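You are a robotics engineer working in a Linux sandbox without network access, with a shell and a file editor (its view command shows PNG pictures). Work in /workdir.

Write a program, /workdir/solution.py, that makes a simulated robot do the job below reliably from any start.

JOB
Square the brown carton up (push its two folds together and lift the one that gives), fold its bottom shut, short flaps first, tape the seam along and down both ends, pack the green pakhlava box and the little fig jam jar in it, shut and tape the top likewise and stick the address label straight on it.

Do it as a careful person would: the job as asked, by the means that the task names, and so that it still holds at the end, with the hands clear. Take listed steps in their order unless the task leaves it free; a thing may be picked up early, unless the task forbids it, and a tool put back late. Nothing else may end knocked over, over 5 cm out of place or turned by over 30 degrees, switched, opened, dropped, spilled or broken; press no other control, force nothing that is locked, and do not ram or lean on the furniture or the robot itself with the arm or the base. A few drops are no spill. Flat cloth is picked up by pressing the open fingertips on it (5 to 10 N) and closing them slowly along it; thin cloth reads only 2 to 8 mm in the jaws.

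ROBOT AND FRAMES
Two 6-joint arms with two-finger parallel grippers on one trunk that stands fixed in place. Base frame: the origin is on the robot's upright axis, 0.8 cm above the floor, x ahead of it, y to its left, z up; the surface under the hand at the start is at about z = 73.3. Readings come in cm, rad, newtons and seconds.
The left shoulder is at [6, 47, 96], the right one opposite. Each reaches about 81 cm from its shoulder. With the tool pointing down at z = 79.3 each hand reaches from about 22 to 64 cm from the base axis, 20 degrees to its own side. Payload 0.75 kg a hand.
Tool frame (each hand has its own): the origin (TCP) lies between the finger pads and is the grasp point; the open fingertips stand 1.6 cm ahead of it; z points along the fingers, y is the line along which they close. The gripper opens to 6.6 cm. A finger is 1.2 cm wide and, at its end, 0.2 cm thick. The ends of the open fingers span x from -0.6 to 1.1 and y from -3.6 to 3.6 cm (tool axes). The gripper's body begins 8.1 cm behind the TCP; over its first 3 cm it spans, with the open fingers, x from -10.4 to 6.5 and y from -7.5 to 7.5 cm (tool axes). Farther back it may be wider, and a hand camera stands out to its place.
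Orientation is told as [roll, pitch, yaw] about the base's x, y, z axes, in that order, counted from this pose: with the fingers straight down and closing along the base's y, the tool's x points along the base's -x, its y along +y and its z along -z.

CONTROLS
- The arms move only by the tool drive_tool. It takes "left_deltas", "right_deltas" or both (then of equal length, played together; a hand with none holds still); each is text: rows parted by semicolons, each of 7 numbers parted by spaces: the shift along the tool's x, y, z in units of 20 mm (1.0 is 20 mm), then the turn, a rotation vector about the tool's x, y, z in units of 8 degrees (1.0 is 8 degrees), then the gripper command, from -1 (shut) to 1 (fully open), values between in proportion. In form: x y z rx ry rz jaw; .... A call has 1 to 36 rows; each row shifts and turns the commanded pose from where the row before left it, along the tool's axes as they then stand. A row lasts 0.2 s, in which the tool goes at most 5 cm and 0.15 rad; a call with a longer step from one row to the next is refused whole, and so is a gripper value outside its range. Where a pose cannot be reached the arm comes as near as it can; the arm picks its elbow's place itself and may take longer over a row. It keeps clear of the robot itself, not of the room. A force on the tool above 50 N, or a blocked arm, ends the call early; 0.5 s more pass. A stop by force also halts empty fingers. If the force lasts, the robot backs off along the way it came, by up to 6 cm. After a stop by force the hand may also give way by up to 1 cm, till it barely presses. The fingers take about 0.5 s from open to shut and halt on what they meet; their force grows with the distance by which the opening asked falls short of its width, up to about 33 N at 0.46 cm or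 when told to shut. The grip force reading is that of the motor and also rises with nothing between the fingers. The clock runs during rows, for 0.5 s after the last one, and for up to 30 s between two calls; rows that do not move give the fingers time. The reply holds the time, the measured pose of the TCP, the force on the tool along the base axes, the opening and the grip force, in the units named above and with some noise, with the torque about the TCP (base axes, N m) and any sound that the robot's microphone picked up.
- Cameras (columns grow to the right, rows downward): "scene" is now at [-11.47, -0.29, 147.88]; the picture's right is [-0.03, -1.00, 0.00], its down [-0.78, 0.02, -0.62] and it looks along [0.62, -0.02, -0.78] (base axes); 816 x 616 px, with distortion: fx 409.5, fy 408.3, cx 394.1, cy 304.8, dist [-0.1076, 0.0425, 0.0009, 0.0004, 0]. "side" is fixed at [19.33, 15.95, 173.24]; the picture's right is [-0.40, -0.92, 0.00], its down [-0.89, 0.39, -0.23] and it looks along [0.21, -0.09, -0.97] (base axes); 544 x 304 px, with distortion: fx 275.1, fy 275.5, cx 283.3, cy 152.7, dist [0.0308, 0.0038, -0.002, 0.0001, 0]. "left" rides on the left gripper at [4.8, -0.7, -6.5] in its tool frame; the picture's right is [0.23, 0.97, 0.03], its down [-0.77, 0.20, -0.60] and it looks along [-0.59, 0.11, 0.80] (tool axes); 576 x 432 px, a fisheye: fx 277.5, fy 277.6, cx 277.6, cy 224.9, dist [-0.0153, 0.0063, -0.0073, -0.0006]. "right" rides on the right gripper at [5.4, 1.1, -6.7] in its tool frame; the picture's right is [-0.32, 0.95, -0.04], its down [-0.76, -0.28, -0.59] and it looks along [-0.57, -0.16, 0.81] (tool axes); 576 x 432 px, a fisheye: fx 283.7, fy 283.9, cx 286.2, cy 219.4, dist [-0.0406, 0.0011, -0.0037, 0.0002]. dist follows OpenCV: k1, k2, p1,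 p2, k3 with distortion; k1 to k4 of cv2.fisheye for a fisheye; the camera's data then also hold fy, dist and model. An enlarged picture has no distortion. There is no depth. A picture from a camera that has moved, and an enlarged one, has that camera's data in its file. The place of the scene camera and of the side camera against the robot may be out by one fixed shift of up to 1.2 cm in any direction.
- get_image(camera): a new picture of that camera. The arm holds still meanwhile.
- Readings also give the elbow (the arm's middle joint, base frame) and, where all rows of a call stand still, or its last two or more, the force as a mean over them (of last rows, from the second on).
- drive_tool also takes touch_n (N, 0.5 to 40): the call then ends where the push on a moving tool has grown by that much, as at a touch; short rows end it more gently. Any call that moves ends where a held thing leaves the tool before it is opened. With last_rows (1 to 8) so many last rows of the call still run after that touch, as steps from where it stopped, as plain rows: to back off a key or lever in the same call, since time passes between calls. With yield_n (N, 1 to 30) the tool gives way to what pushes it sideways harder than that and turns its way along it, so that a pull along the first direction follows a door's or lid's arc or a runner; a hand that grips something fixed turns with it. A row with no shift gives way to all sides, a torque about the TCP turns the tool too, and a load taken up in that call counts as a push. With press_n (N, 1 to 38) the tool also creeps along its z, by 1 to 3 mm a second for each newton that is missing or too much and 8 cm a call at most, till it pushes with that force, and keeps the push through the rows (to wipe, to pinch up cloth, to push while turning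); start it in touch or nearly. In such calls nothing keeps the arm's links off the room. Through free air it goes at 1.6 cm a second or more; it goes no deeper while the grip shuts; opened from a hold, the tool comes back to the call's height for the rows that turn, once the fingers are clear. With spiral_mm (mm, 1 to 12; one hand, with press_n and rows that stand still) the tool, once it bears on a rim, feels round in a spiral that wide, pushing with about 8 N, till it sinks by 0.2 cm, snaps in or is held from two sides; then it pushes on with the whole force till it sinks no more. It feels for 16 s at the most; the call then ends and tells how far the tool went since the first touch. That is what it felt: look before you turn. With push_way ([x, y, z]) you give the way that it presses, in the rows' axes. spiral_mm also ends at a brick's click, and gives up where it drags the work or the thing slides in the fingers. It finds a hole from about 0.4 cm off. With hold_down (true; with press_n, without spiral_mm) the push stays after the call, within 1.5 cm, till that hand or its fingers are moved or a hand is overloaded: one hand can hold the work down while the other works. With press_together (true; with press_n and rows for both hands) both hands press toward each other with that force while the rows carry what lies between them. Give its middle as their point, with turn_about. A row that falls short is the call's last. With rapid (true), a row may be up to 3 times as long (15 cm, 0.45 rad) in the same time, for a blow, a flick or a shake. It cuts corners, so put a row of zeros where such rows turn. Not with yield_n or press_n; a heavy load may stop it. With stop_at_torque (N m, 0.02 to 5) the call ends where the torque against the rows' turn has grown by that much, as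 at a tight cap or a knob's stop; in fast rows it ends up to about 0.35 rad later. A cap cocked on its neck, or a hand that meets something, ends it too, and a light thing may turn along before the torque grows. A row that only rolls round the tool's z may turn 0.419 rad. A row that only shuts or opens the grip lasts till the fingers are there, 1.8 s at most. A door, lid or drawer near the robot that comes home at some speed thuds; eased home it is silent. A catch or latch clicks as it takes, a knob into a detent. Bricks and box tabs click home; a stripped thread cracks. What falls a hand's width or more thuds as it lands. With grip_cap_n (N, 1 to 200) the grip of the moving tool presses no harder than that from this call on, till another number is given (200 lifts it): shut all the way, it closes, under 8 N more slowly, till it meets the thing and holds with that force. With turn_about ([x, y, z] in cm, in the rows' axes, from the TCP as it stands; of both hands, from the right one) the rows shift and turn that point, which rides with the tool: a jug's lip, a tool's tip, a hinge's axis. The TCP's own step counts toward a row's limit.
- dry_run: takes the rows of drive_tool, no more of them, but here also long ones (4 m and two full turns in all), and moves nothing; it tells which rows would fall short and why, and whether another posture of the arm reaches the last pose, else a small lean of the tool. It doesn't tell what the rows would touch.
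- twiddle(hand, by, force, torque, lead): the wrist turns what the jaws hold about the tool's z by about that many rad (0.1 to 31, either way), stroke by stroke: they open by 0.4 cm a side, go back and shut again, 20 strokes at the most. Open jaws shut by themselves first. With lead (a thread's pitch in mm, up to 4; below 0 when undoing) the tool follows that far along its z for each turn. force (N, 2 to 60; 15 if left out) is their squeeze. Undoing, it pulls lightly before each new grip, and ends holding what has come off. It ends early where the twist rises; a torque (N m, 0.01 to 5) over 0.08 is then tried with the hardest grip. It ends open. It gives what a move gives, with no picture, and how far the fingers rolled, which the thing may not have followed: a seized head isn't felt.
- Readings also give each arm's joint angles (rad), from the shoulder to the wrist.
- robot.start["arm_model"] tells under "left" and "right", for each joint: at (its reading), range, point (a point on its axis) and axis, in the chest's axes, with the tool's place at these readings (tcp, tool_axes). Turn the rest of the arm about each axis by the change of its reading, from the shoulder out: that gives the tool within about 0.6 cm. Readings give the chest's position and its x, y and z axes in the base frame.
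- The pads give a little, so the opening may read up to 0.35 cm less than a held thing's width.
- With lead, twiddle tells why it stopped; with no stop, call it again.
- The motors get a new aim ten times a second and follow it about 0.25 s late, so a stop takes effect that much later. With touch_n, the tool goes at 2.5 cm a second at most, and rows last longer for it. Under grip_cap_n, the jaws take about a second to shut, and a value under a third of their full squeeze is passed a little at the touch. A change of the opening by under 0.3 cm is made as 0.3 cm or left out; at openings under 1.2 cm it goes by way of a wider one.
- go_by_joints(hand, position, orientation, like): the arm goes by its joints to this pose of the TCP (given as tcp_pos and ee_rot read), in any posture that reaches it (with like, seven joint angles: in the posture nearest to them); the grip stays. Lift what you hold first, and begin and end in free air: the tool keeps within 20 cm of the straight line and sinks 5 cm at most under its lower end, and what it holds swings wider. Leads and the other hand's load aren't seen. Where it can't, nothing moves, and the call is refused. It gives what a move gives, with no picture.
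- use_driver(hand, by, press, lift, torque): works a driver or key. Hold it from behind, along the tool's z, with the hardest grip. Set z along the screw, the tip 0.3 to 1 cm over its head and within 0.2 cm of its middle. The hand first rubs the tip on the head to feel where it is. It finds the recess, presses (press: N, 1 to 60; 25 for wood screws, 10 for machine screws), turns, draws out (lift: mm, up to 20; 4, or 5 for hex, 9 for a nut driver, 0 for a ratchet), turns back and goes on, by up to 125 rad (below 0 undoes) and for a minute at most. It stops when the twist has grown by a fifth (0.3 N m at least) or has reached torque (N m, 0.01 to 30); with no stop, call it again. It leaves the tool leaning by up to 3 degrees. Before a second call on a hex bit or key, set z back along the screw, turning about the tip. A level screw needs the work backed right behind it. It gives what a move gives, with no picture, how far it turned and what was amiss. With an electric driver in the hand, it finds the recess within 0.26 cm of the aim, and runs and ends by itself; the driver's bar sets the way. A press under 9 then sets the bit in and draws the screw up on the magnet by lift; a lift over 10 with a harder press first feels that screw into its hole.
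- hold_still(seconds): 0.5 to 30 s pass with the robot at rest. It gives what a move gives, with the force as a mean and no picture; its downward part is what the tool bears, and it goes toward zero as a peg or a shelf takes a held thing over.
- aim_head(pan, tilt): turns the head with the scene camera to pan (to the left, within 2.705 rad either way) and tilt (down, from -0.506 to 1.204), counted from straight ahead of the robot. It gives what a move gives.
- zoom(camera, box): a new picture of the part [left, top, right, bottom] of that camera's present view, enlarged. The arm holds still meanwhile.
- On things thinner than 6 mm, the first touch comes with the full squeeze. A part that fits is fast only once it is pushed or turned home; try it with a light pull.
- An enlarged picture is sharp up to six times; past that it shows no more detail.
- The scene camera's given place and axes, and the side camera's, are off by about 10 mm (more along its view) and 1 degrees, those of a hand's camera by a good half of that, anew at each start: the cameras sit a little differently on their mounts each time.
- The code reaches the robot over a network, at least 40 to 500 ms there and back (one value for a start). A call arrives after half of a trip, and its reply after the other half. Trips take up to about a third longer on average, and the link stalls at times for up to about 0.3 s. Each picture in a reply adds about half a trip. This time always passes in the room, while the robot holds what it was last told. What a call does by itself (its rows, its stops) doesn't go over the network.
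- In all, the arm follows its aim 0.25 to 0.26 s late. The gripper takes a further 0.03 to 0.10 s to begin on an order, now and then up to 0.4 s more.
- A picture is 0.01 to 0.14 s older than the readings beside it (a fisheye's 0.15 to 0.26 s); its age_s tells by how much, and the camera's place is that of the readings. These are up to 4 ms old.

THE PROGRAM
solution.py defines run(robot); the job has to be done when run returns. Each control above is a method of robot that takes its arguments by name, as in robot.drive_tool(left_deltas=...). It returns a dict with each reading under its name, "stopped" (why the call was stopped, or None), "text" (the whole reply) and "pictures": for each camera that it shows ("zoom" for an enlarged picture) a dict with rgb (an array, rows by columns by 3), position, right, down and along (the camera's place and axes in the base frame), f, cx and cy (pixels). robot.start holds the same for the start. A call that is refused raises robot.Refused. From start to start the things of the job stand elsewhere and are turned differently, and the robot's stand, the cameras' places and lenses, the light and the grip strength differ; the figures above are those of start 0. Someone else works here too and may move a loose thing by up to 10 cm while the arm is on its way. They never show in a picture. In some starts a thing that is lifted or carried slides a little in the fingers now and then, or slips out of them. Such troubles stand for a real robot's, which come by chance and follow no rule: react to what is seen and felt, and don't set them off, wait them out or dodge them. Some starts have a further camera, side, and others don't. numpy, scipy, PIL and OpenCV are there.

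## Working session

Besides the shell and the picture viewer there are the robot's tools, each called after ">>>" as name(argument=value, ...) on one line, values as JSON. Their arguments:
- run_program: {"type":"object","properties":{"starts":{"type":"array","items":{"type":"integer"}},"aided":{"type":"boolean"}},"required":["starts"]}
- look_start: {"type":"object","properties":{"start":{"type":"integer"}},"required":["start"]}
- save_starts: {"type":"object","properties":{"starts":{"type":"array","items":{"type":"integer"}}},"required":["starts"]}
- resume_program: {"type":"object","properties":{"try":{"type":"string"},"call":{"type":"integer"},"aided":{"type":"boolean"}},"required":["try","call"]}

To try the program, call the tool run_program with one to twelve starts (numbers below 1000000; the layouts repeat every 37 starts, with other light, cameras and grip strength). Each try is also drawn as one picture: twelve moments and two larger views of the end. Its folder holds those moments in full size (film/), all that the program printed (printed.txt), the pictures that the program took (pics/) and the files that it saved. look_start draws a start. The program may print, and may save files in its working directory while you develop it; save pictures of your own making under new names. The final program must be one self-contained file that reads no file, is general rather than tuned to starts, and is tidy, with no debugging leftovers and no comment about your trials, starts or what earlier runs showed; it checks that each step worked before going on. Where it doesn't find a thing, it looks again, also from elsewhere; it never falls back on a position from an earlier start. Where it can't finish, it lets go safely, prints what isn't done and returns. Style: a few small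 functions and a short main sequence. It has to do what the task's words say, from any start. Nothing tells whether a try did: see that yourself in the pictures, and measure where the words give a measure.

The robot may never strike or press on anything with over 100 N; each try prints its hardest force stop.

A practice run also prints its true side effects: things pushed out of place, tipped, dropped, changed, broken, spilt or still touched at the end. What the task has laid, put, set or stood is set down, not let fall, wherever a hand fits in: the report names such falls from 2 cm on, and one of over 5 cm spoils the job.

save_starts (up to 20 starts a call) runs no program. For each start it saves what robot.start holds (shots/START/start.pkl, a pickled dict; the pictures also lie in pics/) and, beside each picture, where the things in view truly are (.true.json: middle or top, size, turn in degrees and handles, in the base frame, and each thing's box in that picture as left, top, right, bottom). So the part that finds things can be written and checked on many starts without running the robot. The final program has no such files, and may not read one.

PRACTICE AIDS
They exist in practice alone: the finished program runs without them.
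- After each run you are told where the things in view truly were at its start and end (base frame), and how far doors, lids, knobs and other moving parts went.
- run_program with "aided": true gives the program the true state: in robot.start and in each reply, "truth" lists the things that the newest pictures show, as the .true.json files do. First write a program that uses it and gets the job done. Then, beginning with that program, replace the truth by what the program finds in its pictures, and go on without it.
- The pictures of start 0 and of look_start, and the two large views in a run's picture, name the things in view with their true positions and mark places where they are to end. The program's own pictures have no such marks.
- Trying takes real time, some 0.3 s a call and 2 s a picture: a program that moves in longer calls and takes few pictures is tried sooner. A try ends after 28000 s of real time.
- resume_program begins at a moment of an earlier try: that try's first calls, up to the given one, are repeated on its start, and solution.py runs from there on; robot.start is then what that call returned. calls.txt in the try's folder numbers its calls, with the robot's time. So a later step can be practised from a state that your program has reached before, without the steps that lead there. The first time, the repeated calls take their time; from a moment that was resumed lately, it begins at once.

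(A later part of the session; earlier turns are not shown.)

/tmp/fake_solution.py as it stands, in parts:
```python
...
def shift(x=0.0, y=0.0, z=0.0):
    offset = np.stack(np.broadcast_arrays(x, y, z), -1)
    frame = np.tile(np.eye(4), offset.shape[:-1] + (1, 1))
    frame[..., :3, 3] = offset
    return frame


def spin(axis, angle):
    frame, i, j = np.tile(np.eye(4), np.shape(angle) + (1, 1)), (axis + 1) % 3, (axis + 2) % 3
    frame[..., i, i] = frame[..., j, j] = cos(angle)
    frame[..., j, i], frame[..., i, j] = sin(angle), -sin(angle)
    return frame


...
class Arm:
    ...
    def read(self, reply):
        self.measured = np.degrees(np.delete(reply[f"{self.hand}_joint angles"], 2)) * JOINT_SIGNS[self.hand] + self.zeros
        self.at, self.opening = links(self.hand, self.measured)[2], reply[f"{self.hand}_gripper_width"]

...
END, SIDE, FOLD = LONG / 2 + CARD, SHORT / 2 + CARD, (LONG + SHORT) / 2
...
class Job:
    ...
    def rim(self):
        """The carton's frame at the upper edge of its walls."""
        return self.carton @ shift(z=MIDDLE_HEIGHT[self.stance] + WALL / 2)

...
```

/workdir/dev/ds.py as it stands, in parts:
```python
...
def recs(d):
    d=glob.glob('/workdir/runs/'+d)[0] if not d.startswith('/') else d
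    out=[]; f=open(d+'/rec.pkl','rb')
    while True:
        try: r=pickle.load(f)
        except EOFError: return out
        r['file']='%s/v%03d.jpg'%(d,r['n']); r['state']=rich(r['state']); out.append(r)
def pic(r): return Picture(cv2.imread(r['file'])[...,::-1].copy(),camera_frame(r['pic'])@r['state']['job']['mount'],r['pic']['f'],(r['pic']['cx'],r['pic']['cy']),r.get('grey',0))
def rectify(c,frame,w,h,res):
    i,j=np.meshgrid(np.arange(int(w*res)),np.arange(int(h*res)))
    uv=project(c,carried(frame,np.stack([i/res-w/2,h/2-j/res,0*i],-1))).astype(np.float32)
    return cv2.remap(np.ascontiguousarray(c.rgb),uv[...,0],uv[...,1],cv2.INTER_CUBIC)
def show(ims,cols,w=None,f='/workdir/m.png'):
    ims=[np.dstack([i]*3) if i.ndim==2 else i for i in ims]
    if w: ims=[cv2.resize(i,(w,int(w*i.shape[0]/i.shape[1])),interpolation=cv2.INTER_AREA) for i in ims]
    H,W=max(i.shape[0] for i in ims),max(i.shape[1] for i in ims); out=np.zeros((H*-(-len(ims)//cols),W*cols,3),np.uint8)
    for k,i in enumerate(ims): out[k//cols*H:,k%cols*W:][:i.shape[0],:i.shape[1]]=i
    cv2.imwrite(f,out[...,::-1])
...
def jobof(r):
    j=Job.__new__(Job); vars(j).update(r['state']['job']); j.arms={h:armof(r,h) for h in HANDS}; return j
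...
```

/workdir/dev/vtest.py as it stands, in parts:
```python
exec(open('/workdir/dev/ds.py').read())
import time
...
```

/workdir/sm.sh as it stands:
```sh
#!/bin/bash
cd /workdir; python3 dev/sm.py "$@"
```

>>> run_program(starts=[15,18,14,16,11], aided=true)

```text
start 15: the program ran to its end; ended at 1083 s after 364 calls; force stops 0; side effects: none; picture: runs/087_start15/film.png
truly, at the start (base frame, cm): brown carton middle [44.9, -9.4, 73.5], turned -78.0 degrees; green pakhlava box middle [34.9, 31.1, 75.1], turned 1.0 degrees; brown carton inside top [40.5, -10.4, 81.2], turned -78.0 degrees; little fig jam jar middle [40.9, 22.6, 75.8], turned -119.0 degrees; address label middle [51.7, 26.5, 80.9], turned -94.0 degrees; brown carton left bottom flap middle [35.8, -7.8, 74.2], turned to 0.0 degrees (shut 90.0, open 0.0); brown carton front bottom flap middle [36.2, -11.3, 73.5], turned to 0.0 degrees (shut 90.0, open 0.0); brown carton left wall middle [44.1, -6.0, 74.2], turned to 2.0 degrees (shut 90.0, open 0.0); brown carton back bottom flap middle [39.4, -26.0, 74.5], turned to 0.0 degrees (shut 90.0, open 0.0); brown carton left top flap middle [52.4, -4.2, 74.2], turned to 0.0 degrees (shut 90.0, open 0.0); brown carton back wall middle [48.1, -24.1, 74.5], turned to 178.0 degrees (shut 90.0, open 0.0); brown carton front top flap middle [53.5, -7.5, 73.5], turned to 0.0 degrees (shut 90.0, open 0.0); label feeder middle [54.3, 26.3, 77.1], turned -94.0 degrees; brown carton back top flap middle [56.7, -22.2, 74.5], turned to 0.0 degrees (shut 90.0, open 0.0); red tape gun middle [53.0, -43.8, 76.3], turned 47.0 degrees
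truly, at the end (base frame, cm): brown carton middle [46.6, -6.2, 78.6], turned -54.0 degrees; green pakhlava box middle [38.5, -8.2, 75.8], turned -54.0 degrees; brown carton inside top [40.5, -10.8, 74.1], turned -54.0 degrees; little fig jam jar middle [44.5, -16.2, 76.5], turned -143.0 degrees; address label middle [43.8, -9.3, 83.9], turned -140.0 degrees; brown carton right top flap middle [44.8, -16.7, 83.3], turned to 90.0 degrees (shut 90.0, open 0.0); label feeder middle [54.3, 26.3, 77.1], turned -94.0 degrees; red tape gun middle [53.1, -43.5, 76.3], turned 48.0 degrees; brown carton right wall middle [47.1, -19.8, 78.6], turned to 90.0 degrees (shut 90.0, open 0.0); brown carton back top flap middle [37.3, -13.1, 83.7], turned to 90.2 degrees (shut 90.0, open 0.0); brown carton back wall middle [34.3, -15.3, 78.6], turned to 90.0 degrees (shut 90.0, open 0.0); brown carton front top flap middle [43.6, -8.5, 83.7], turned to 90.3 degrees (shut 90.0, open 0.0); brown carton left top flap middle [36.1, -4.9, 83.3], turned to 90.0 degrees (shut 90.0, open 0.0); brown carton back bottom flap middle [37.3, -13.1, 73.5], turned to 90.0 degrees (shut 90.0, open 0.0); brown carton left wall middle [33.8, -1.8, 78.6], turned to 90.0 degrees (shut 90.0, open 0.0); brown carton front bottom flap middle [43.6, -8.5, 73.5], turned to 90.0 degrees (shut 90.0, open 0.0)
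truly, parts that move: brown carton left bottom flap turns from 90 (shut) to 0 (open) degrees: 0 at the start, 0 to 113.4 on the way, 89.7 at the end; brown carton front bottom flap turns from 90 (shut) to 0 (open) degrees: 0 at the start, -1.4 to 90.3 on the way, 90 at the end; brown carton left wall turns from 90 (shut) to 0 (open) degrees: 2 at the start, 2 to 135 on the way, 90 at the end; brown carton back bottom flap turns from 90 (shut) to 0 (open) degrees: 0 at the start, -0.8 to 90.3 on the way, 90 at the end; brown carton left top flap turns from 90 (shut) to 0 (open) degrees: 0 at the start, 0 to 115 on the way, 90 at the end; brown carton back wall turns from 90 (shut) to 0 (open) degrees: 178 at the start, 45 to 178 on the way, 90 at the end; brown carton front top flap turns from 90 (shut) to 0 (open) degrees: 0 at the start, -35.3 to 90.3 on the way, 90.3 at the end; brown carton back top flap turns from 90 (shut) to 0 (open) degrees: 0 at the start, -33.1 to 90.3 on the way, 90.2 at the end

start 18: the program ran to its end; ended at 1101 s after 395 calls; force stops 0; side effects: none; picture: runs/087_start18/film.png
truly, at the start (base frame, cm): brown carton middle [42.0, -6.8, 74.0], turned -93.0 degrees; green pakhlava box middle [32.0, 33.7, 75.4], turned 0.0 degrees; brown carton inside top [37.6, -6.5, 81.7], turned -93.0 degrees; little fig jam jar middle [40.6, 19.7, 76.4], turned -110.0 degrees; address label middle [51.0, 24.8, 81.3], turned -107.0 degrees; brown carton left bottom flap middle [33.7, -2.8, 74.6], turned to 0.0 degrees (shut 90.0, open 0.0); brown carton front bottom flap middle [33.2, -6.3, 74.0], turned to 0.0 degrees (shut 90.0, open 0.0); label feeder middle [53.5, 24.0, 77.6], turned -107.0 degrees; brown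 carton left wall middle [42.2, -3.3, 74.6], turned to 2.0 degrees (shut 90.0, open 0.0); brown carton back bottom flap middle [32.3, -21.3, 74.9], turned to 0.0 degrees (shut 90.0, open 0.0); brown carton back wall middle [41.2, -21.8, 74.9], turned to 178.0 degrees (shut 90.0, open 0.0); brown carton left top flap middle [50.7, -3.8, 74.6], turned to 0.0 degrees (shut 90.0, open 0.0); brown carton front top flap middle [50.9, -7.3, 74.0], turned to 0.0 degrees (shut 90.0, open 0.0); brown carton back top flap middle [50.1, -22.3, 74.9], turned to 0.0 degrees (shut 90.0, open 0.0)
truly, at the end (base frame, cm): brown carton middle [46.8, -6.3, 79.1], turned -59.0 degrees; green pakhlava box middle [38.5, -7.5, 76.1], turned -59.0 degrees; brown carton inside top [40.2, -10.3, 74.6], turned -59.0 degrees; little fig jam jar middle [43.7, -16.1, 77.2], turned -154.0 degrees; address label middle [43.3, -8.6, 84.4], turned -144.0 degrees; brown carton right top flap middle [44.0, -16.6, 83.7], turned to 90.0 degrees (shut 90.0, open 0.0); label feeder middle [53.5, 24.0, 77.6], turned -107.0 degrees; brown carton right wall middle [45.9, -19.9, 79.1], turned to 90.0 degrees (shut 90.0, open 0.0); red tape gun middle [55.4, -44.5, 76.7], turned 37.0 degrees; brown carton back top flap middle [36.9, -12.3, 84.1], turned to 90.3 degrees (shut 90.0, open 0.0); brown carton back wall middle [33.6, -14.2, 79.1], turned to 90.0 degrees (shut 90.0, open 0.0); brown carton front top flap middle [43.5, -8.3, 84.1], turned to 90.3 degrees (shut 90.0, open 0.0); brown carton left top flap middle [36.4, -4.0, 83.7], turned to 90.0 degrees (shut 90.0, open 0.0); brown carton back bottom flap middle [36.9, -12.3, 74.0], turned to 90.0 degrees (shut 90.0, open 0.0); brown carton left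 wall middle [34.4, -0.7, 79.1], turned to 90.0 degrees (shut 90.0, open 0.0); brown carton front bottom flap middle [43.5, -8.3, 74.0], turned to 90.0 degrees (shut 90.0, open 0.0)
truly, parts that move: brown carton left bottom flap turns from 90 (shut) to 0 (open) degrees: 0 at the start, 0 to 112 on the way, 89.7 at the end; brown carton front bottom flap turns from 90 (shut) to 0 (open) degrees: 0 at the start, -0.7 to 90.3 on the way, 90 at the end; brown carton left wall turns from 90 (shut) to 0 (open) degrees: 2 at the start, 2 to 135 on the way, 90 at the end; brown carton back bottom flap turns from 90 (shut) to 0 (open) degrees: 0 at the start, -0.1 to 90.3 on the way, 90 at the end; brown carton back wall turns from 90 (shut) to 0 (open) degrees: 178 at the start, 45 to 178 on the way, 90 at the end; brown carton left top flap turns from 90 (shut) to 0 (open) degrees: 0 at the start, 0 to 114.6 on the way, 90 at the end; brown carton front top flap turns from 90 (shut) to 0 (open) degrees: 0 at the start, -37.7 to 90.3 on the way, 90.3 at the end; brown carton back top flap turns from 90 (shut) to 0 (open) degrees: 0 at the start, -32.7 to 90.3 on the way, 90.3 at the end

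start 14: the program ran to its end; ended at 1020 s after 388 calls; force stops 0; side effects: none; picture: runs/087_start14/film.png
truly, at the start (base frame, cm): brown carton middle [39.8, -10.5, 75.1], turned -86.0 degrees; green pakhlava box middle [32.1, 34.8, 76.6], turned -40.0 degrees; brown carton inside top [35.3, -10.8, 82.8], turned -86.0 degrees; little fig jam jar middle [36.2, 17.4, 77.6], turned -115.0 degrees; address label middle [49.2, 23.6, 82.5], turned -67.0 degrees; brown carton left bottom flap middle [31.0, -7.6, 75.8], turned to 0.0 degrees (shut 90.0, open 0.0); brown carton left wall middle [39.5, -7.0, 75.8], turned to 2.0 degrees (shut 90.0, open 0.0); brown carton front bottom flap middle [30.9, -11.2, 75.1], turned to 0.0 degrees (shut 90.0, open 0.0); brown carton left top flap middle [48.0, -6.3, 75.8], turned to 0.0 degrees (shut 90.0, open 0.0); brown carton front top flap middle [48.6, -9.8, 75.1], turned to 0.0 degrees (shut 90.0, open 0.0); brown carton back bottom flap middle [32.1, -26.1, 76.0], turned to 0.0 degrees (shut 90.0, open 0.0); brown carton back wall middle [40.9, -25.4, 76.0], turned to 178.0 degrees (shut 90.0, open 0.0); brown carton back top flap middle [49.8, -24.7, 76.0], turned to 0.0 degrees (shut 90.0, open 0.0); label feeder middle [51.6, 24.6, 78.7], turned -67.0 degrees; carton leaflet middle [76.3, 0.2, 88.2], turned -85.0 degrees
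truly, at the end (base frame, cm): brown carton middle [45.1, -8.2, 80.2], turned -56.0 degrees; green pakhlava box middle [37.0, -9.7, 77.2], turned -56.0 degrees; brown carton inside top [38.7, -12.5, 75.7], turned -56.0 degrees; little fig jam jar middle [43.0, -18.5, 78.3], turned -142.0 degrees; address label middle [41.8, -10.8, 85.5], turned -144.0 degrees; brown carton right top flap middle [42.8, -18.6, 84.9], turned to 90.0 degrees (shut 90.0, open 0.0); label feeder middle [51.6, 24.6, 78.7], turned -67.0 degrees; brown carton right wall middle [44.9, -21.8, 80.2], turned to 89.9 degrees (shut 90.0, open 0.0); brown carton back top flap middle [35.5, -14.6, 85.2], turned to 90.2 degrees (shut 90.0, open 0.0); red tape gun middle [52.7, -47.9, 77.8], turned 71.0 degrees; brown carton back wall middle [32.3, -16.7, 80.2], turned to 90.1 degrees (shut 90.0, open 0.0); brown carton front top flap middle [41.9, -10.3, 85.2], turned to 90.3 degrees (shut 90.0, open 0.0); brown carton left top flap middle [34.6, -6.3, 84.9], turned to 90.0 degrees (shut 90.0, open 0.0); brown carton back bottom flap middle [35.5, -14.6, 75.1], turned to 90.0 degrees (shut 90.0, open 0.0); brown carton front bottom flap middle [41.9, -10.3, 75.1], turned to 90.0 degrees (shut 90.0, open 0.0); brown carton left wall middle [32.5, -3.2, 80.2], turned to 89.9 degrees (shut 90.0, open 0.0)
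truly, parts that move: brown carton left bottom flap turns from 90 (shut) to 0 (open) degrees: 0 at the start, 0 to 115.5 on the way, 89.7 at the end; brown carton left wall turns from 90 (shut) to 0 (open) degrees: 2 at the start, 2 to 135 on the way, 89.9 at the end; brown carton front bottom flap turns from 90 (shut) to 0 (open) degrees: 0 at the start, 0 to 90.3 on the way, 90 at the end; brown carton left top flap turns from 90 (shut) to 0 (open) degrees: 0 at the start, 0 to 116.3 on the way, 90 at the end; brown carton front top flap turns from 90 (shut) to 0 (open) degrees: 0 at the start, -43.9 to 90.3 on the way, 90.3 at the end; brown carton back bottom flap turns from 90 (shut) to 0 (open) degrees: 0 at the start, -0.5 to 90.3 on the way, 90 at the end; brown carton back wall turns from 90 (shut) to 0 (open) degrees: 178 at the start, 45 to 178 on the way, 90.1 at the end; brown carton back top flap turns from 90 (shut) to 0 (open) degrees: 0 at the start, -33.9 to 90.3 on the way, 90.2 at the end

start 16: the program ran to its end; ended at 1014 s after 389 calls; force stops 0; side effects: none; picture: runs/087_start16/film.png
truly, at the start (base frame, cm): brown carton middle [36.6, -17.8, 75.1], turned -86.0 degrees; green pakhlava box middle [38.4, 21.8, 76.7], turned -22.0 degrees; brown carton inside top [32.2, -18.2, 82.8], turned -86.0 degrees; little fig jam jar middle [36.1, 7.7, 77.5], turned -101.0 degrees; address label middle [52.0, 14.7, 82.5], turned -96.0 degrees; brown carton left wall middle [36.3, -14.3, 75.8], turned to 2.0 degrees (shut 90.0, open 0.0); brown carton left top flap middle [44.8, -13.7, 75.8], turned to 0.0 degrees (shut 90.0, open 0.0); brown carton left bottom flap middle [27.9, -15.0, 75.8], turned to 0.0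 degrees (shut 90.0, open 0.0); brown carton front top flap middle [45.5, -17.1, 75.1], turned to 0.0 degrees (shut 90.0, open 0.0); brown carton front bottom flap middle [27.7, -18.5, 75.1], turned to 0.0 degrees (shut 90.0, open 0.0); brown carton back wall middle [37.8, -32.8, 76.1], turned to 178.0 degrees (shut 90.0, open 0.0); brown carton back top flap middle [46.6, -32.1, 76.1], turned to 0.0 degrees (shut 90.0, open 0.0); brown carton back bottom flap middle [28.9, -33.5, 76.1], turned to 0.0 degrees (shut 90.0, open 0.0); carton leaflet middle [72.2, -20.8, 88.2], turned -96.0 degrees; red tape gun middle [39.6, -53.7, 77.9], turned 61.0 degrees; label feeder middle [54.6, 14.4, 78.7], turned -96.0 degrees
truly, at the end (base frame, cm): brown carton middle [42.8, -7.1, 80.2], turned -54.0 degrees; green pakhlava box middle [34.8, -8.7, 77.4], turned -54.0 degrees; brown carton inside top [36.6, -11.6, 75.7], turned -54.0 degrees; little fig jam jar middle [40.6, -16.6, 78.2], turned -35.0 degrees; address label middle [39.5, -9.4, 85.5], turned -143.0 degrees; brown carton right top flap middle [40.9, -17.5, 84.9], turned to 90.0 degrees (shut 90.0, open 0.0); brown carton right wall middle [43.2, -20.6, 80.2], turned to 90.0 degrees (shut 90.0, open 0.0); red tape gun middle [39.4, -53.7, 77.9], turned 62.0 degrees; brown carton back top flap middle [33.4, -13.9, 85.3], turned to 90.2 degrees (shut 90.0, open 0.0); label feeder middle [54.6, 14.4, 78.7], turned -96.0 degrees; brown carton front top flap middle [39.7, -9.3, 85.3], turned to 90.3 degrees (shut 90.0, open 0.0); brown carton back wall middle [30.3, -16.1, 80.2], turned to 90.0 degrees (shut 90.0, open 0.0); brown carton left top flap middle [32.2, -5.7, 84.9], turned to 90.0 degrees (shut 90.0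, open 0.0); brown carton back bottom flap middle [33.4, -13.9, 75.1], turned to 90.0 degrees (shut 90.0, open 0.0); carton leaflet middle [72.2, -20.8, 88.2], turned -96.0 degrees; brown carton front bottom flap middle [39.7, -9.3, 75.1], turned to 90.0 degrees (shut 90.0, open 0.0)
truly, parts that move: brown carton left wall turns from 90 (shut) to 0 (open) degrees: 2 at the start, 2 to 135 on the way, 90 at the end; brown carton left top flap turns from 90 (shut) to 0 (open) degrees: 0 at the start, 0 to 118.2 on the way, 90 at the end; brown carton left bottom flap turns from 90 (shut) to 0 (open) degrees: 0 at the start, 0 to 116.2 on the way, 89.7 at the end; brown carton front top flap turns from 90 (shut) to 0 (open) degrees: 0 at the start, -37.2 to 90.3 on the way, 90.3 at the end; brown carton front bottom flap turns from 90 (shut) to 0 (open) degrees: 0 at the start, -0.4 to 90.3 on the way, 90 at the end; brown carton back wall turns from 90 (shut) to 0 (open) degrees: 178 at the start, 45 to 178 on the way, 90 at the end; brown carton back top flap turns from 90 (shut) to 0 (open) degrees: 0 at the start, -35.7 to 90.3 on the way, 90.2 at the end; brown carton back bottom flap turns from 90 (shut) to 0 (open) degrees: 0 at the start, -0.5 to 90.3 on the way, 90 at the end

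start 11: the program ran to its end; ended at 1029 s after 416 calls; force stops 0; side effects: none; picture: runs/087_start11/film.png
truly, at the start (base frame, cm): brown carton middle [46.3, -9.0, 73.3], turned -101.0 degrees; green pakhlava box middle [44.0, 29.9, 74.7], turned -10.0 degrees; brown carton inside top [41.9, -8.1, 81.0], turned -101.0 degrees; little fig jam jar middle [44.6, 20.8, 75.6], turned -114.0 degrees; address label middle [59.9, 21.0, 80.6], turned -87.0 degrees; brown carton left bottom flap middle [38.7, -3.9, 73.9], turned to 0.0 degrees (shut 90.0, open 0.0); brown carton front bottom flap middle [37.6, -7.2, 73.3], turned to 0.0 degrees (shut 90.0, open 0.0); brown carton left wall middle [47.0, -5.5, 73.9], turned to 2.0 degrees (shut 90.0, open 0.0); brown carton back bottom flap middle [34.6, -21.9, 74.2], turned to 0.0 degrees (shut 90.0, open 0.0); brown carton back wall middle [43.3, -23.7, 74.2], turned to 178.0 degrees (shut 90.0, open 0.0); brown carton left top flap middle [55.3, -7.2, 73.9], turned to 0.0 degrees (shut 90.0, open 0.0); label feeder middle [62.5, 21.1, 76.9], turned -87.0 degrees; brown carton front top flap middle [55.0, -10.7, 73.3], turned to 0.0 degrees (shut 90.0, open 0.0); brown carton back top flap middle [52.0, -25.4, 74.2], turned to 0.0 degrees (shut 90.0, open 0.0)
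truly, at the end (base frame, cm): brown carton middle [48.2, -7.1, 78.4], turned -51.0 degrees; green pakhlava box middle [40.7, -9.1, 75.4], turned -49.0 degrees; brown carton inside top [42.3, -12.0, 73.9], turned -51.0 degrees; little fig jam jar middle [46.9, -17.5, 76.4], turned -135.0 degrees; address label middle [44.6, -10.5, 83.7], turned -141.0 degrees; brown carton right top flap middle [46.9, -17.7, 83.0], turned to 90.0 degrees (shut 90.0, open 0.0); brown carton back top flap middle [39.3, -14.4, 83.4], turned to 90.2 degrees (shut 90.0, open 0.0); red tape gun middle [50.9, -44.1, 76.0], turned -39.0 degrees; brown carton right wall middle [49.3, -20.6, 78.4], turned to 90.1 degrees (shut 90.0, open 0.0); brown carton back wall middle [36.3, -16.8, 78.4], turned to 89.9 degrees (shut 90.0, open 0.0); brown carton front top flap middle [45.3, -9.5, 83.4], turned to 90.3 degrees (shut 90.0, open 0.0); label feeder middle [62.5, 21.1, 76.9], turned -87.0 degrees; brown carton left top flap middle [37.6, -6.2, 83.0], turned to 90.0 degrees (shut 90.0, open 0.0); brown carton back bottom flap middle [39.3, -14.4, 73.3], turned to 90.0 degrees (shut 90.0, open 0.0); brown carton front bottom flap middle [45.3, -9.5, 73.3], turned to 90.0 degrees (shut 90.0, open 0.0); brown carton left wall middle [35.2, -3.3, 78.4], turned to 90.1 degrees (shut 90.0, open 0.0)
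truly, parts that move: brown carton left bottom flap turns from 90 (shut) to 0 (open) degrees: 0 at the start, 0 to 114.1 on the way, 89.7 at the end; brown carton front bottom flap turns from 90 (shut) to 0 (open) degrees: 0 at the start, -3.5 to 90.3 on the way, 90 at the end; brown carton left wall turns from 90 (shut) to 0 (open) degrees: 2 at the start, 2 to 135 on the way, 90.1 at the end; brown carton back bottom flap turns from 90 (shut) to 0 (open) degrees: 0 at the start, -3.1 to 90.3 on the way, 90 at the end; brown carton back wall turns from 90 (shut) to 0 (open) degrees: 178 at the start, 45 to 178 on the way, 89.9 at the end; brown carton left top flap turns from 90 (shut) to 0 (open) degrees: 0 at the start, 0 to 117.7 on the way, 90 at the end; brown carton front top flap turns from 90 (shut) to 0 (open) degrees: 0 at the start, -37.4 to 90.3 on the way, 90.3 at the end; brown carton back top flap turns from 90 (shut) to 0 (open) degrees: 0 at the start, -32.8 to 90.3 on the way, 90.2 at the end
```

```bash
cd /workdir && ./sm.sh 087
```

```text
== 087_start11 work 41.5,-14.0/-59 pack 35.3,-3.7/-59 edge 29.9,-5.0/-5 table 73.05 | q b1.71 j1.59 l1.55 g0.88 c0.99 tape 0.19 err b0.8 j0.9 l1.6 g1.0 c4.9
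   views room@57 gun s 0.34; room@68 gun s 0.8; t1@98 carton s 0.62; btape@157 gun s 0.7; btape@185 gun s 0.85; t3@211 carton s 0.62; ttape@323 gun s 0.71; ttape@350 gun s 0.57; ttape@363 gun s 0.57; ttape@391 gun s 0.59
   moved t2@201 carton -0.8,-4.2/-1
    no tape at -11; ttape: RETRY the tape does not run down both ends; LABEL 0.0,0.2,-0.6 0.88; label: DONE 415 t=1027
== 087_start14 work 40.0,-12.0/-56 pack 34.4,-3.7/-56 edge 28.4,-5.0/6 table 75.06 | q b1.7 j1.51 l1.45 g0.89 c0.97 tape 0.21 err b1.3 j1.3 l1.5 g2.0 c3.8
   views t1@81 carton s 0.42; t3@189 carton s 0.61; ttape@334 gun s 0.23; ttape@336 gun s 0.85; ttape@338 gun r 0.89
   moved t2@179 carton -1.1,-4.9/0
    no tape at -8; ttape: RETRY the tape does not cover the seam; LABEL -0.7,0.1,1.5 0.93; label: DONE 387 t=1018
== 087_start15 work 40.0,-12.0/-56 pack 34.4,-3.7/-56 edge 26.3,-5.0/-0 table 73.32 | q b1.65 j1.64 l1.56 g1.14 c0.82 tape 0.24 err b0.6 j0.7 l0.8 g1.1 c5.0
   views t1@93 carton s 0.47; jar@238 jar s 0.57; jar@239 jar l 1.64
   moved t2@192 carton -1.0,-4.5/-1; t3@202 carton 1.1,5.0/3
    LABEL -0.8,0.6,3.2 0.93; label: DONE 363 t=1079
== 087_start16 work 37.0,-12.0/-53 pack 32.2,-5.6/-53 edge 22.9,-5.0/-3 table 75.03 | q b1.15 j1.07 l1.57 g0.96 c0.78 tape 0.24 err b3.0 j1.1 l0.9 g1.2 c5.3
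   views t1@95 carton s 0.6; btape@152 gun s 0.8; jar@257 jar s 0.92; jar@259 jar s 0.82; jar@261 jar l 1.38; jar@263 jar s 0.75; jar@264 jar l 1.07; ttape@338 gun s 0.75
   moved t2@197 carton -1.2,-4.9/-2; t3@205 carton -0.6,-4.7/-1; t3@219 carton 1.2,4.9/3; box@240 box 0.8,3.0/3; box@242 box 1.9,6.0/3
    t3: RETRY a pose was out of reach; LABEL -0.9,-0.1,0.5 1.00; label: DONE 388 t=1011
== 087_start18 work 40.0,-12.0/-56 pack 34.4,-3.7/-56 edge 26.8,-5.0/7 table 73.78 | q b1.7 j1.69 l1.61 g1.04 c1.05 tape 0.2 err b0.7 j0.8 l0.9 g1.0 c4.9
   views t1@81 carton s 0.5; t3@192 carton s 0.7; ttape@343 gun s 0.68
   moved t2@182 carton -0.6,-4.7/0
    ttape: RETRY the tape tore on the way; LABEL -0.7,0.0,4.3 0.97; label: DONE 394 t=1097
```

```bash
cd /workdir && cat dev/sm.py | tail -22; ./sm.sh 087 t | grep -v "^   views\|^   moved" | cut -c1-330
```

```text
        elif len(w)>1 and w[1]=='SEE':
            v=float(w[4][1:]); th={'carton':.7,'gun':.85}.get(w[2],1)
            if v>th:
                q[w[2]]=min(q.get(w[2],9),v)
                if 'err' in w:
                    e=[float(x) for x in re.split('[,/]',w[w.index('err')+1])]; err[w[2]]=max(err.get(w[2],0),math.hypot(*e[:2]))
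                dd=[float(x) for x in re.split('[,/]',w[7])]
                if step!='survey' and (math.hypot(*dd[:2])>2.5 or abs(dd[3])>7): moved.append(f'{step}@{w[0]} {w[2]} {dd[0]},{dd[1]}/{dd[3]:.0f}')
            if v<=th or w[3]!='s': hand.append(f'{step}@{w[0]} {w[2]} {w[3]} {v}')
        elif w[0]=='work': work=re.sub(r',7\d\.\d/','/',' '.join(w[:8]))
        elif w[0]=='LABEL': ev.append(' '.join(w))
        elif w[0]=='gun:': tape.append(f'{step} {w[2]}/{w[4]}')
        elif w[0]=='.' and w[2].startswith('roll:'):
            h=l.split('heard:')[1] if 'heard' in l else ''; tape[-1]+=' '+re.sub('[ ,\n]','',h.replace('rip','R').replace('snap','S'))
        elif w[0]=='roller': x=w[1].split(','); tape[-1]+=f'[{x[0]},{x[2]}]'
        elif w[0]=='TAPE':
            if w[-1]=='True': tmin=min(tmin,float(w[2]))
            else: ev.append('no tape at '+w[1])
    print('==',d.split('/')[-1],globals().get('work',''),'| q',' '.join(f'{k[0]}{v}' for k,v in q.items()),'tape',tmin,*(['err',' '.join(f'{k[0]}{v:.1f}' for k,v in err.items())] if err else []))
    for n,x in(('views',hand),('moved',moved),('',ev)):
        if x: print('  ',n,'; '.join(x))
    if len(sys.argv)>2: print(*['    '+t for t in tape],sep='\n')
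== 087_start11 work 41.5,-14.0/-59 pack 35.3,-3.7/-59 edge 29.9,-5.0/-5 table 73.05 | q b1.71 j1.59 l1.55 g0.88 c0.99 tape 0.19 err b0.8 j0.9 l1.6 g1.0 c4.9
    no tape at -11; ttape: RETRY the tape does not run down both ends; LABEL 0.0,0.2,-0.6 0.88; label: DONE 415 t=1027
    btape -2.9,-1.8,1.2/70 R[12.5,-4.2] R[11.0,-1.1] RRR[2.7,1.2] RRRRR[-12.0,-0.2] R[-12.7,-2.5] R[-12.6,-3.8] [-12.2,-4.2] S[-11.9,-3.7] [-0.4,7.5]
    ttape -2.4,-1.8,1.1/73 [12.5,-4.1] RR[11.5,-1.2] RR[2.9,0.8] RRRRR[-12.2,-1.1] [-12.6,-2.7] [-12.5,-4.0] S[-12.2,-4.0] [-0.3,7.4]
    ttape -2.8,-1.8,1.2/72 R[12.9,-4.2] R[11.7,-1.0] RRR[3.4,1.4] RRRRR[-12.3,-0.3] R[-12.1,-2.1] R[-12.1,-3.7] [-11.8,-3.5] S[-11.8,-3.2] [0.1,7.9]
== 087_start14 work 40.0,-12.0/-56 pack 34.4,-3.7/-56 edge 28.4,-5.0/6 table 75.06 | q b1.7 j1.51 l1.45 g0.89 c0.97 tape 0.21 err b1.3 j1.3 l1.5 g2.0 c3.8
    no tape at -8; ttape: RETRY the tape does not cover the seam; LABEL -0.7,0.1,1.5 0.93; label: DONE 387 t=1018
    btape -3.1,-1.8,0.8/61 R[12.6,-4.3] RR[10.9,-1.3] RRR[3.2,1.0] RRRR[-11.7,-0.2] R[-12.7,-2.6] R[-12.3,-4.3] S[-11.7,-4.4] [-0.3,7.4]
    ttape -3.3,-1.8,0.7/66 R[12.6,-4.2] R[10.8,-0.9] RRR[3.1,1.3] RRRR[-12.3,-0.7] SR[-12.3,-2.4] R[-11.9,-4.2] S[-11.2,-4.1] [-0.4,7.4]
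    ttape -3.3,-1.8,0.7/70 R[12.8,-4.3] R[11.3,-1.0] RRR[3.0,1.4] RRRRR[-13.5,-1.8] R[-11.9,-2.3] R[-11.6,-4.1] SRS[-11.0,-3.8] [-0.2,7.8]
== 087_start15 work 40.0,-12.0/-56 pack 34.4,-3.7/-56 edge 26.3,-5.0/-0 table 73.32 | q b1.65 j1.64 l1.56 g1.14 c0.82 tape 0.24 err b0.6 j0.7 l0.8 g1.1 c5.0
    LABEL -0.8,0.6,3.2 0.93; label: DONE 363 t=1079
    btape -3.2,-1.8,1.1/68 R[12.3,-4.0] R[11.4,-1.1] RRR[2.5,1.2] RRRR[-11.9,0.8] R[-13.4,-2.5] R[-13.3,-4.2] [-13.0,-4.2] S[-13.0,-4.0] [-0.7,7.7]
    ttape -3.2,-1.8,1.0/72 R[12.5,-4.1] R[11.8,-1.2] RRR[2.8,1.5] RRRRR[-11.7,0.5] R[-12.8,-2.1] R[-12.7,-3.9] [-12.7,-3.9] S[-12.6,-3.5] [-0.5,8.0]
== 087_start16 work 37.0,-12.0/-53 pack 32.2,-5.6/-53 edge 22.9,-5.0/-3 table 75.03 | q b1.15 j1.07 l1.57 g0.96 c0.78 tape 0.24 err b3.0 j1.1 l0.9 g1.2 c5.3
    t3: RETRY a pose was out of reach; LABEL -0.9,-0.1,0.5 1.00; label: DONE 388 t=1011
    btape -4.3,-1.8,1.4/45 [12.5,-4.2] RR[11.4,-1.0] R[2.2,-0.1] RRRRR[-11.4,-0.8] R[-12.7,-3.4] R[-11.9,-5.0] [-11.8,-5.3] S[-11.8,-5.1] [-0.2,6.6]
    ttape -3.0,-1.8,1.3/50 R[12.6,-4.3] R[11.6,-1.6] RR[3.5,1.1] RRRR[-11.4,-0.1] R[-12.8,-2.3] R[-12.5,-4.3] SRSR[-12.0,-4.3] S[-0.0,7.5]
== 087_start18 work 40.0,-12.0/-56 pack 34.4,-3.7/-56 edge 26.8,-5.0/7 table 73.78 | q b1.7 j1.69 l1.61 g1.04 c1.05 tape 0.2 err b0.7 j0.8 l0.9 g1.0 c4.9
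    ttape: RETRY the tape tore on the way; LABEL -0.7,0.0,4.3 0.97; label: DONE 394 t=1097
    btape -3.3,-1.8,1.3/62 [12.2,-4.4] RR[11.0,-1.4] RRRR[2.8,1.1] RRRR[-11.6,0.4] R[-13.0,-2.3] R[-12.5,-4.0] [-12.1,-4.2] S[-11.9,-4.0] [-0.5,7.3]
    ttape -3.1,-1.8,1.0/71 R[12.5,-4.2] R[11.5,-1.1] RRR[2.9,1.4] RRRRR[-12.0,0.0] R[-12.8,-2.4] RSR[-12.5,-4.2] S[-12.1,-4.0] [-0.3,7.9]
    ttape -3.1,-1.8,1.0/73 R[12.9,-4.4] R[11.9,-1.1] RRR[3.1,1.3] RRRRR[-11.5,-0.1] R[-12.3,-2.5] R[-12.2,-4.0] SRS[-11.6,-3.9] [-0.0,7.7]
```

```bash
cd /workdir && cat dev/ds.py | head -30; for s in 11 14 18; do sed -n '/STEP ttape/,/RETRY/p' runs/087_start$s/log.txt | sed -n '/gun: grip/,/set_down/p' | grep -v travel | cut -c1-150 | sed 's/ roll:[0-9]*//; s/ w[0-9.]*//g' | head -22; done
```

```text
"""dataset helpers"""
import glob,pickle,sys,os
exec(''.join(open(f).read() for f in sorted(glob.glob('/workdir/src/[a-y]_*.py'))))
np.set_printoptions(precision=2,suppress=True,linewidth=200)
def rich(v):
    if isinstance(v, tuple) and len(v) == 2 and isinstance(v[0], str): return Load(*rich(v[1]))
    if isinstance(v, tuple) and len(v) == 3 and isinstance(v[0], str): return Block(*v[1:])
    if isinstance(v, dict): return {k: rich(x) for k, x in v.items()}
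    if isinstance(v, list): return [rich(x) for x in v]
    return v
def recs(d):
    d=glob.glob('/workdir/runs/'+d)[0] if not d.startswith('/') else d
    out=[]; f=open(d+'/rec.pkl','rb')
    while True:
        try: r=pickle.load(f)
        except EOFError: return out
        r['file']='%s/v%03d.jpg'%(d,r['n']); r['state']=rich(r['state']); out.append(r)
def pic(r): return Picture(cv2.imread(r['file'])[...,::-1].copy(),camera_frame(r['pic'])@r['state']['job']['mount'],r['pic']['f'],(r['pic']['cx'],r['pic']['cy']),r.get('grey',0))
def rectify(c,frame,w,h,res):
    i,j=np.meshgrid(np.arange(int(w*res)),np.arange(int(h*res)))
    uv=project(c,carried(frame,np.stack([i/res-w/2,h/2-j/res,0*i],-1))).astype(np.float32)
    return cv2.remap(np.ascontiguousarray(c.rgb),uv[...,0],uv[...,1],cv2.INTER_CUBIC)
def show(ims,cols,w=None,f='/workdir/m.png'):
    ims=[np.dstack([i]*3) if i.ndim==2 else i for i in ims]
    if w: ims=[cv2.resize(i,(w,int(w*i.shape[0]/i.shape[1])),interpolation=cv2.INTER_AREA) for i in ims]
    H,W=max(i.shape[0] for i in ims),max(i.shape[1] for i in ims); out=np.zeros((H*-(-len(ims)//cols),W*cols,3),np.uint8)
    for k,i in enumerate(ims): out[k//cols*H:,k%cols*W:][:i.shape[0],:i.shape[1]]=i
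    cv2.imwrite(f,out[...,::-1])
def F(v, n=1): return ','.join('%.*f' % (n, x) for x in v)
def FF(T): return F(place(T)) + '/%.0f' % yaw_of(T)
  gun: grip -2.4,-1.8,1.1 dip 73
  . 335 lay_tape:1277 l e=-0.4,0.7,0.0 r2 F=-9,10,38
  . 336 l e=-0.4,0.7,0.0 r2 F=-10,17,35 r e=0.1,-0.0,-0.1 r1 F=10,-1,-8
    roller 12.5,0.1,-4.1 q 20,8,132,-21,-34,17
  . 337 l e=-0.4,0.7,0.0 r2 F=-13,20,36 r e=-0.1,0.8,-0.0 r1 F=4,-4,-13 heard: rip, rip
    roller 11.5,0.3,-1.2 q 21,3,130,-23,-29,21
  . 338 l e=-0.3,0.7,-0.0 r2 F=-11,16,34 r e=-0.5,0.7,-0.5 r2 F=-4,-6,5 heard: rip, rip
    roller 2.9,-0.3,0.8 q 51,1,126,51,-29,-55
  . 339 lay_tape:1282 l e=0.1,0.2,-0.1 r0 F=-6,5,23
  . 340 l e=0.1,0.1,-0.1 r1 F=-8,7,24 r e=-0.7,0.6,-0.6 r3 F=-1,-10,3 heard: rip, rip, rip, rip, rip
    roller -12.2,-0.1,-1.1 q 86,42,82,86,-67,-114
  . 341 l e=0.1,0.1,-0.1 r1 F=4,-4,22 r e=0.3,-0.2,-0.2 r2 F=-1,19,-11
    roller -12.6,0.2,-2.7 q 87,50,74,86,-70,-119
  . 342 l e=-0.0,0.2,-0.2 r0 F=9,-8,24 r e=0.1,-0.0,0.2 r1 F=-3,-6,2
    roller -12.5,0.2,-4.0 q 87,52,73,85,-71,-119
  . 343 l e=-0.0,0.2,-0.2 r0 F=5,-5,24 r e=0.2,-0.2,0.1 r1 F=-1,16,-10 heard: snap
    roller -12.2,0.1,-4.0 q 83,38,88,84,-63,-100
  . 344 l e=0.2,0.2,-0.1 r1 F=-5,4,22 r e=0.1,0.1,-0.1 r1 F=5,10,-5
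    roller -0.3,0.1,7.4 q 60,-0,115,82,-34,-90
  . 345 rise:963 l e=-0.0,0.3,-0.7 r1 F=6,-4,-4
  . 347 set_down:1234 r e=0.3,0.1,0.3 r1 F=1,1,3
  gun: grip -3.3,-1.8,0.7 dip 66
  . 311 lay_tape:1277 l e=0.3,0.6,-0.0 r2 F=-5,8,28
  . 312 l e=0.3,0.5,-0.0 r2 F=-6,9,28 r e=-0.0,-0.2,-0.1 r0 F=10,2,-7 heard: rip
    roller 12.6,-0.1,-4.2 q 21,3,124,-52,-19,46
  . 313 l e=0.3,0.6,-0.1 r2 F=-5,8,28 r e=-0.4,1.0,0.2 r3 F=6,-4,-10 heard: rip
    roller 10.8,0.5,-0.9 q 22,-0,122,-65,-17,62
  . 314 l e=0.3,0.5,-0.0 r1 F=-4,6,25 r e=-0.2,0.4,0.0 r2 F=-1,-5,7 heard: rip, rip, rip
    roller 3.1,0.1,1.3 q 52,-3,118,-93,20,87
  . 315 lay_tape:1282 l e=0.3,0.2,-0.2 r2 F=2,-0,24
  . 316 l e=0.4,0.1,-0.2 r2 F=-5,4,23 r e=-0.8,0.6,-0.4 r4 F=2,-10,2 heard: rip, rip, rip, rip
    roller -12.3,0.0,-0.7 q 89,40,76,-85,70,56
  . 317 l e=0.4,0.1,-0.2 r2 F=3,-2,22 r e=0.5,-0.5,-0.3 r2 F=-3,17,-9 heard: snap, rip
    roller -12.3,-0.1,-2.4 q 90,48,68,-86,74,51
  . 318 l e=0.4,0.1,-0.2 r2 F=5,-4,24 r e=0.5,-0.6,-0.2 r2 F=-3,4,-0 heard: rip
    roller -11.9,-0.3,-4.2 q 90,50,69,-86,74,52
  . 319 l e=0.4,0.1,-0.2 r2 F=4,-4,24 r e=0.7,-1.0,-0.5 r2 F=-1,16,-8 heard: snap
    roller -11.2,-0.4,-4.1 q 86,35,85,-84,64,67
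  . 320 l e=0.4,0.1,-0.1 r2 F=1,-1,24 r e=-0.3,-0.2,-0.5 r1 F=4,8,-4
    roller -0.4,-0.5,7.4 q 62,-3,107,-69,34,60
  . 321 rise:963 l e=0.3,0.1,-0.6 r1 F=1,-1,-5
  . 323 set_down:1234 r e=-0.2,-0.5,-0.1 r0 F=-1,-0,1
  gun: grip -3.1,-1.8,1.0 dip 71
  . 318 lay_tape:1277 l e=-0.4,0.8,-0.1 r2 F=-4,2,25
  . 319 l e=-0.3,0.8,-0.3 r2 F=-6,10,28 r e=0.0,0.0,-0.1 r0 F=11,-1,-10 heard: rip
    roller 12.5,0.0,-4.2 q 23,6,129,-23,-27,19
  . 320 l e=-0.3,0.7,-0.2 r2 F=-8,15,28 r e=-0.2,0.6,0.0 r2 F=5,-4,-13 heard: rip
    roller 11.5,0.2,-1.1 q 24,2,126,-29,-22,28
  . 321 l e=-0.3,0.6,-0.1 r2 F=-5,11,26 r e=-0.2,0.5,0.2 r2 F=-2,-6,6 heard: rip, rip, rip
    roller 2.9,0.1,1.4 q 53,1,121,65,-25,-68
  . 322 lay_tape:1282 l e=0.2,0.2,-0.2 r1 F=1,-0,22
  . 323 l e=0.2,0.1,-0.1 r1 F=-3,3,22 r e=-0.6,0.6,-0.1 r2 F=-0,-10,4 heard: rip, rip, rip, rip, rip
    roller -12.0,-0.0,0.0 q 88,42,75,90,-68,-123
  . 324 l e=-0.0,0.2,-0.2 r1 F=-6,5,24 r e=-0.1,-0.3,-0.3 r2 F=-2,19,-10 heard: rip
    roller -12.8,-0.2,-2.4 q 89,50,68,90,-71,-125
  . 325 l e=-0.1,0.2,-0.2 r1 F=-1,0,23 r e=-0.0,-0.2,-0.4 r0 F=-3,-7,2 heard: rip, snap, rip
    roller -12.5,-0.1,-4.2 q 89,53,67,89,-72,-125
  . 326 l e=-0.1,0.2,-0.2 r1 F=-8,6,23 r e=0.0,-0.5,-0.5 r1 F=-2,17,-10 heard: snap
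    roller -12.1,-0.5,-4.0 q 85,39,83,90,-63,-108
  . 327 l e=0.0,0.2,-0.2 r1 F=-6,6,21 r e=0.0,0.1,-0.2 r1 F=5,9,-5
    roller -0.3,0.0,7.9 q 62,0,109,95,-34,-104
  . 328 rise:963 l e=-0.3,0.3,-0.3 r1 F=5,-4,-4
  . 331 set_down:1234 r e=0.1,0.0,0.0 r0 F=-5,-0,2
```

```bash
cd /workdir && cat > dev/tp2.py <<'E'
exec(open('/workdir/dev/ds.py').read())
ims=[]
for run in sys.argv[1:]:
  for d in sorted(glob.glob('/workdir/runs/'+run+'*')):
    rs=[r for r in recs(d) if r['kind']=='tape']
    for r in rs:
        if r['cam']!='scene': continue
    # all pictures taken in check_tape: the zoom right after a carton find in a tape step
    log=open(d+'/log.txt').read().split('\n'); R=recs(d); last=None
    for i,l in enumerate(log):
        w=l.split()
        if len(w)>2 and w[1]=='SEE' and w[2]=='carton': last=int(w[0])
        if l.startswith('  TAPE -8'):
            r=[r for r in R if r['n']==last][-1]; j=jobof(r); j.carton=r['result'][1]; p=pic(r)
            top=rectify(p,j.rim@shift(z=.3),2*END,11,14); end=rectify(p,j.rim@shift(-END,0,-4.5)@spin(Y,-90),9.6,11,14)
            im=np.ascontiguousarray(np.hstack([end,top])); cv2.putText(im,d.split('start')[1]+' '+r['step'],(2,14),0,.5,(255,255,0),1); ims.append(im)
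show(ims,3)
E
python3 dev/tp2.py 087
```

```text
(no output)
```

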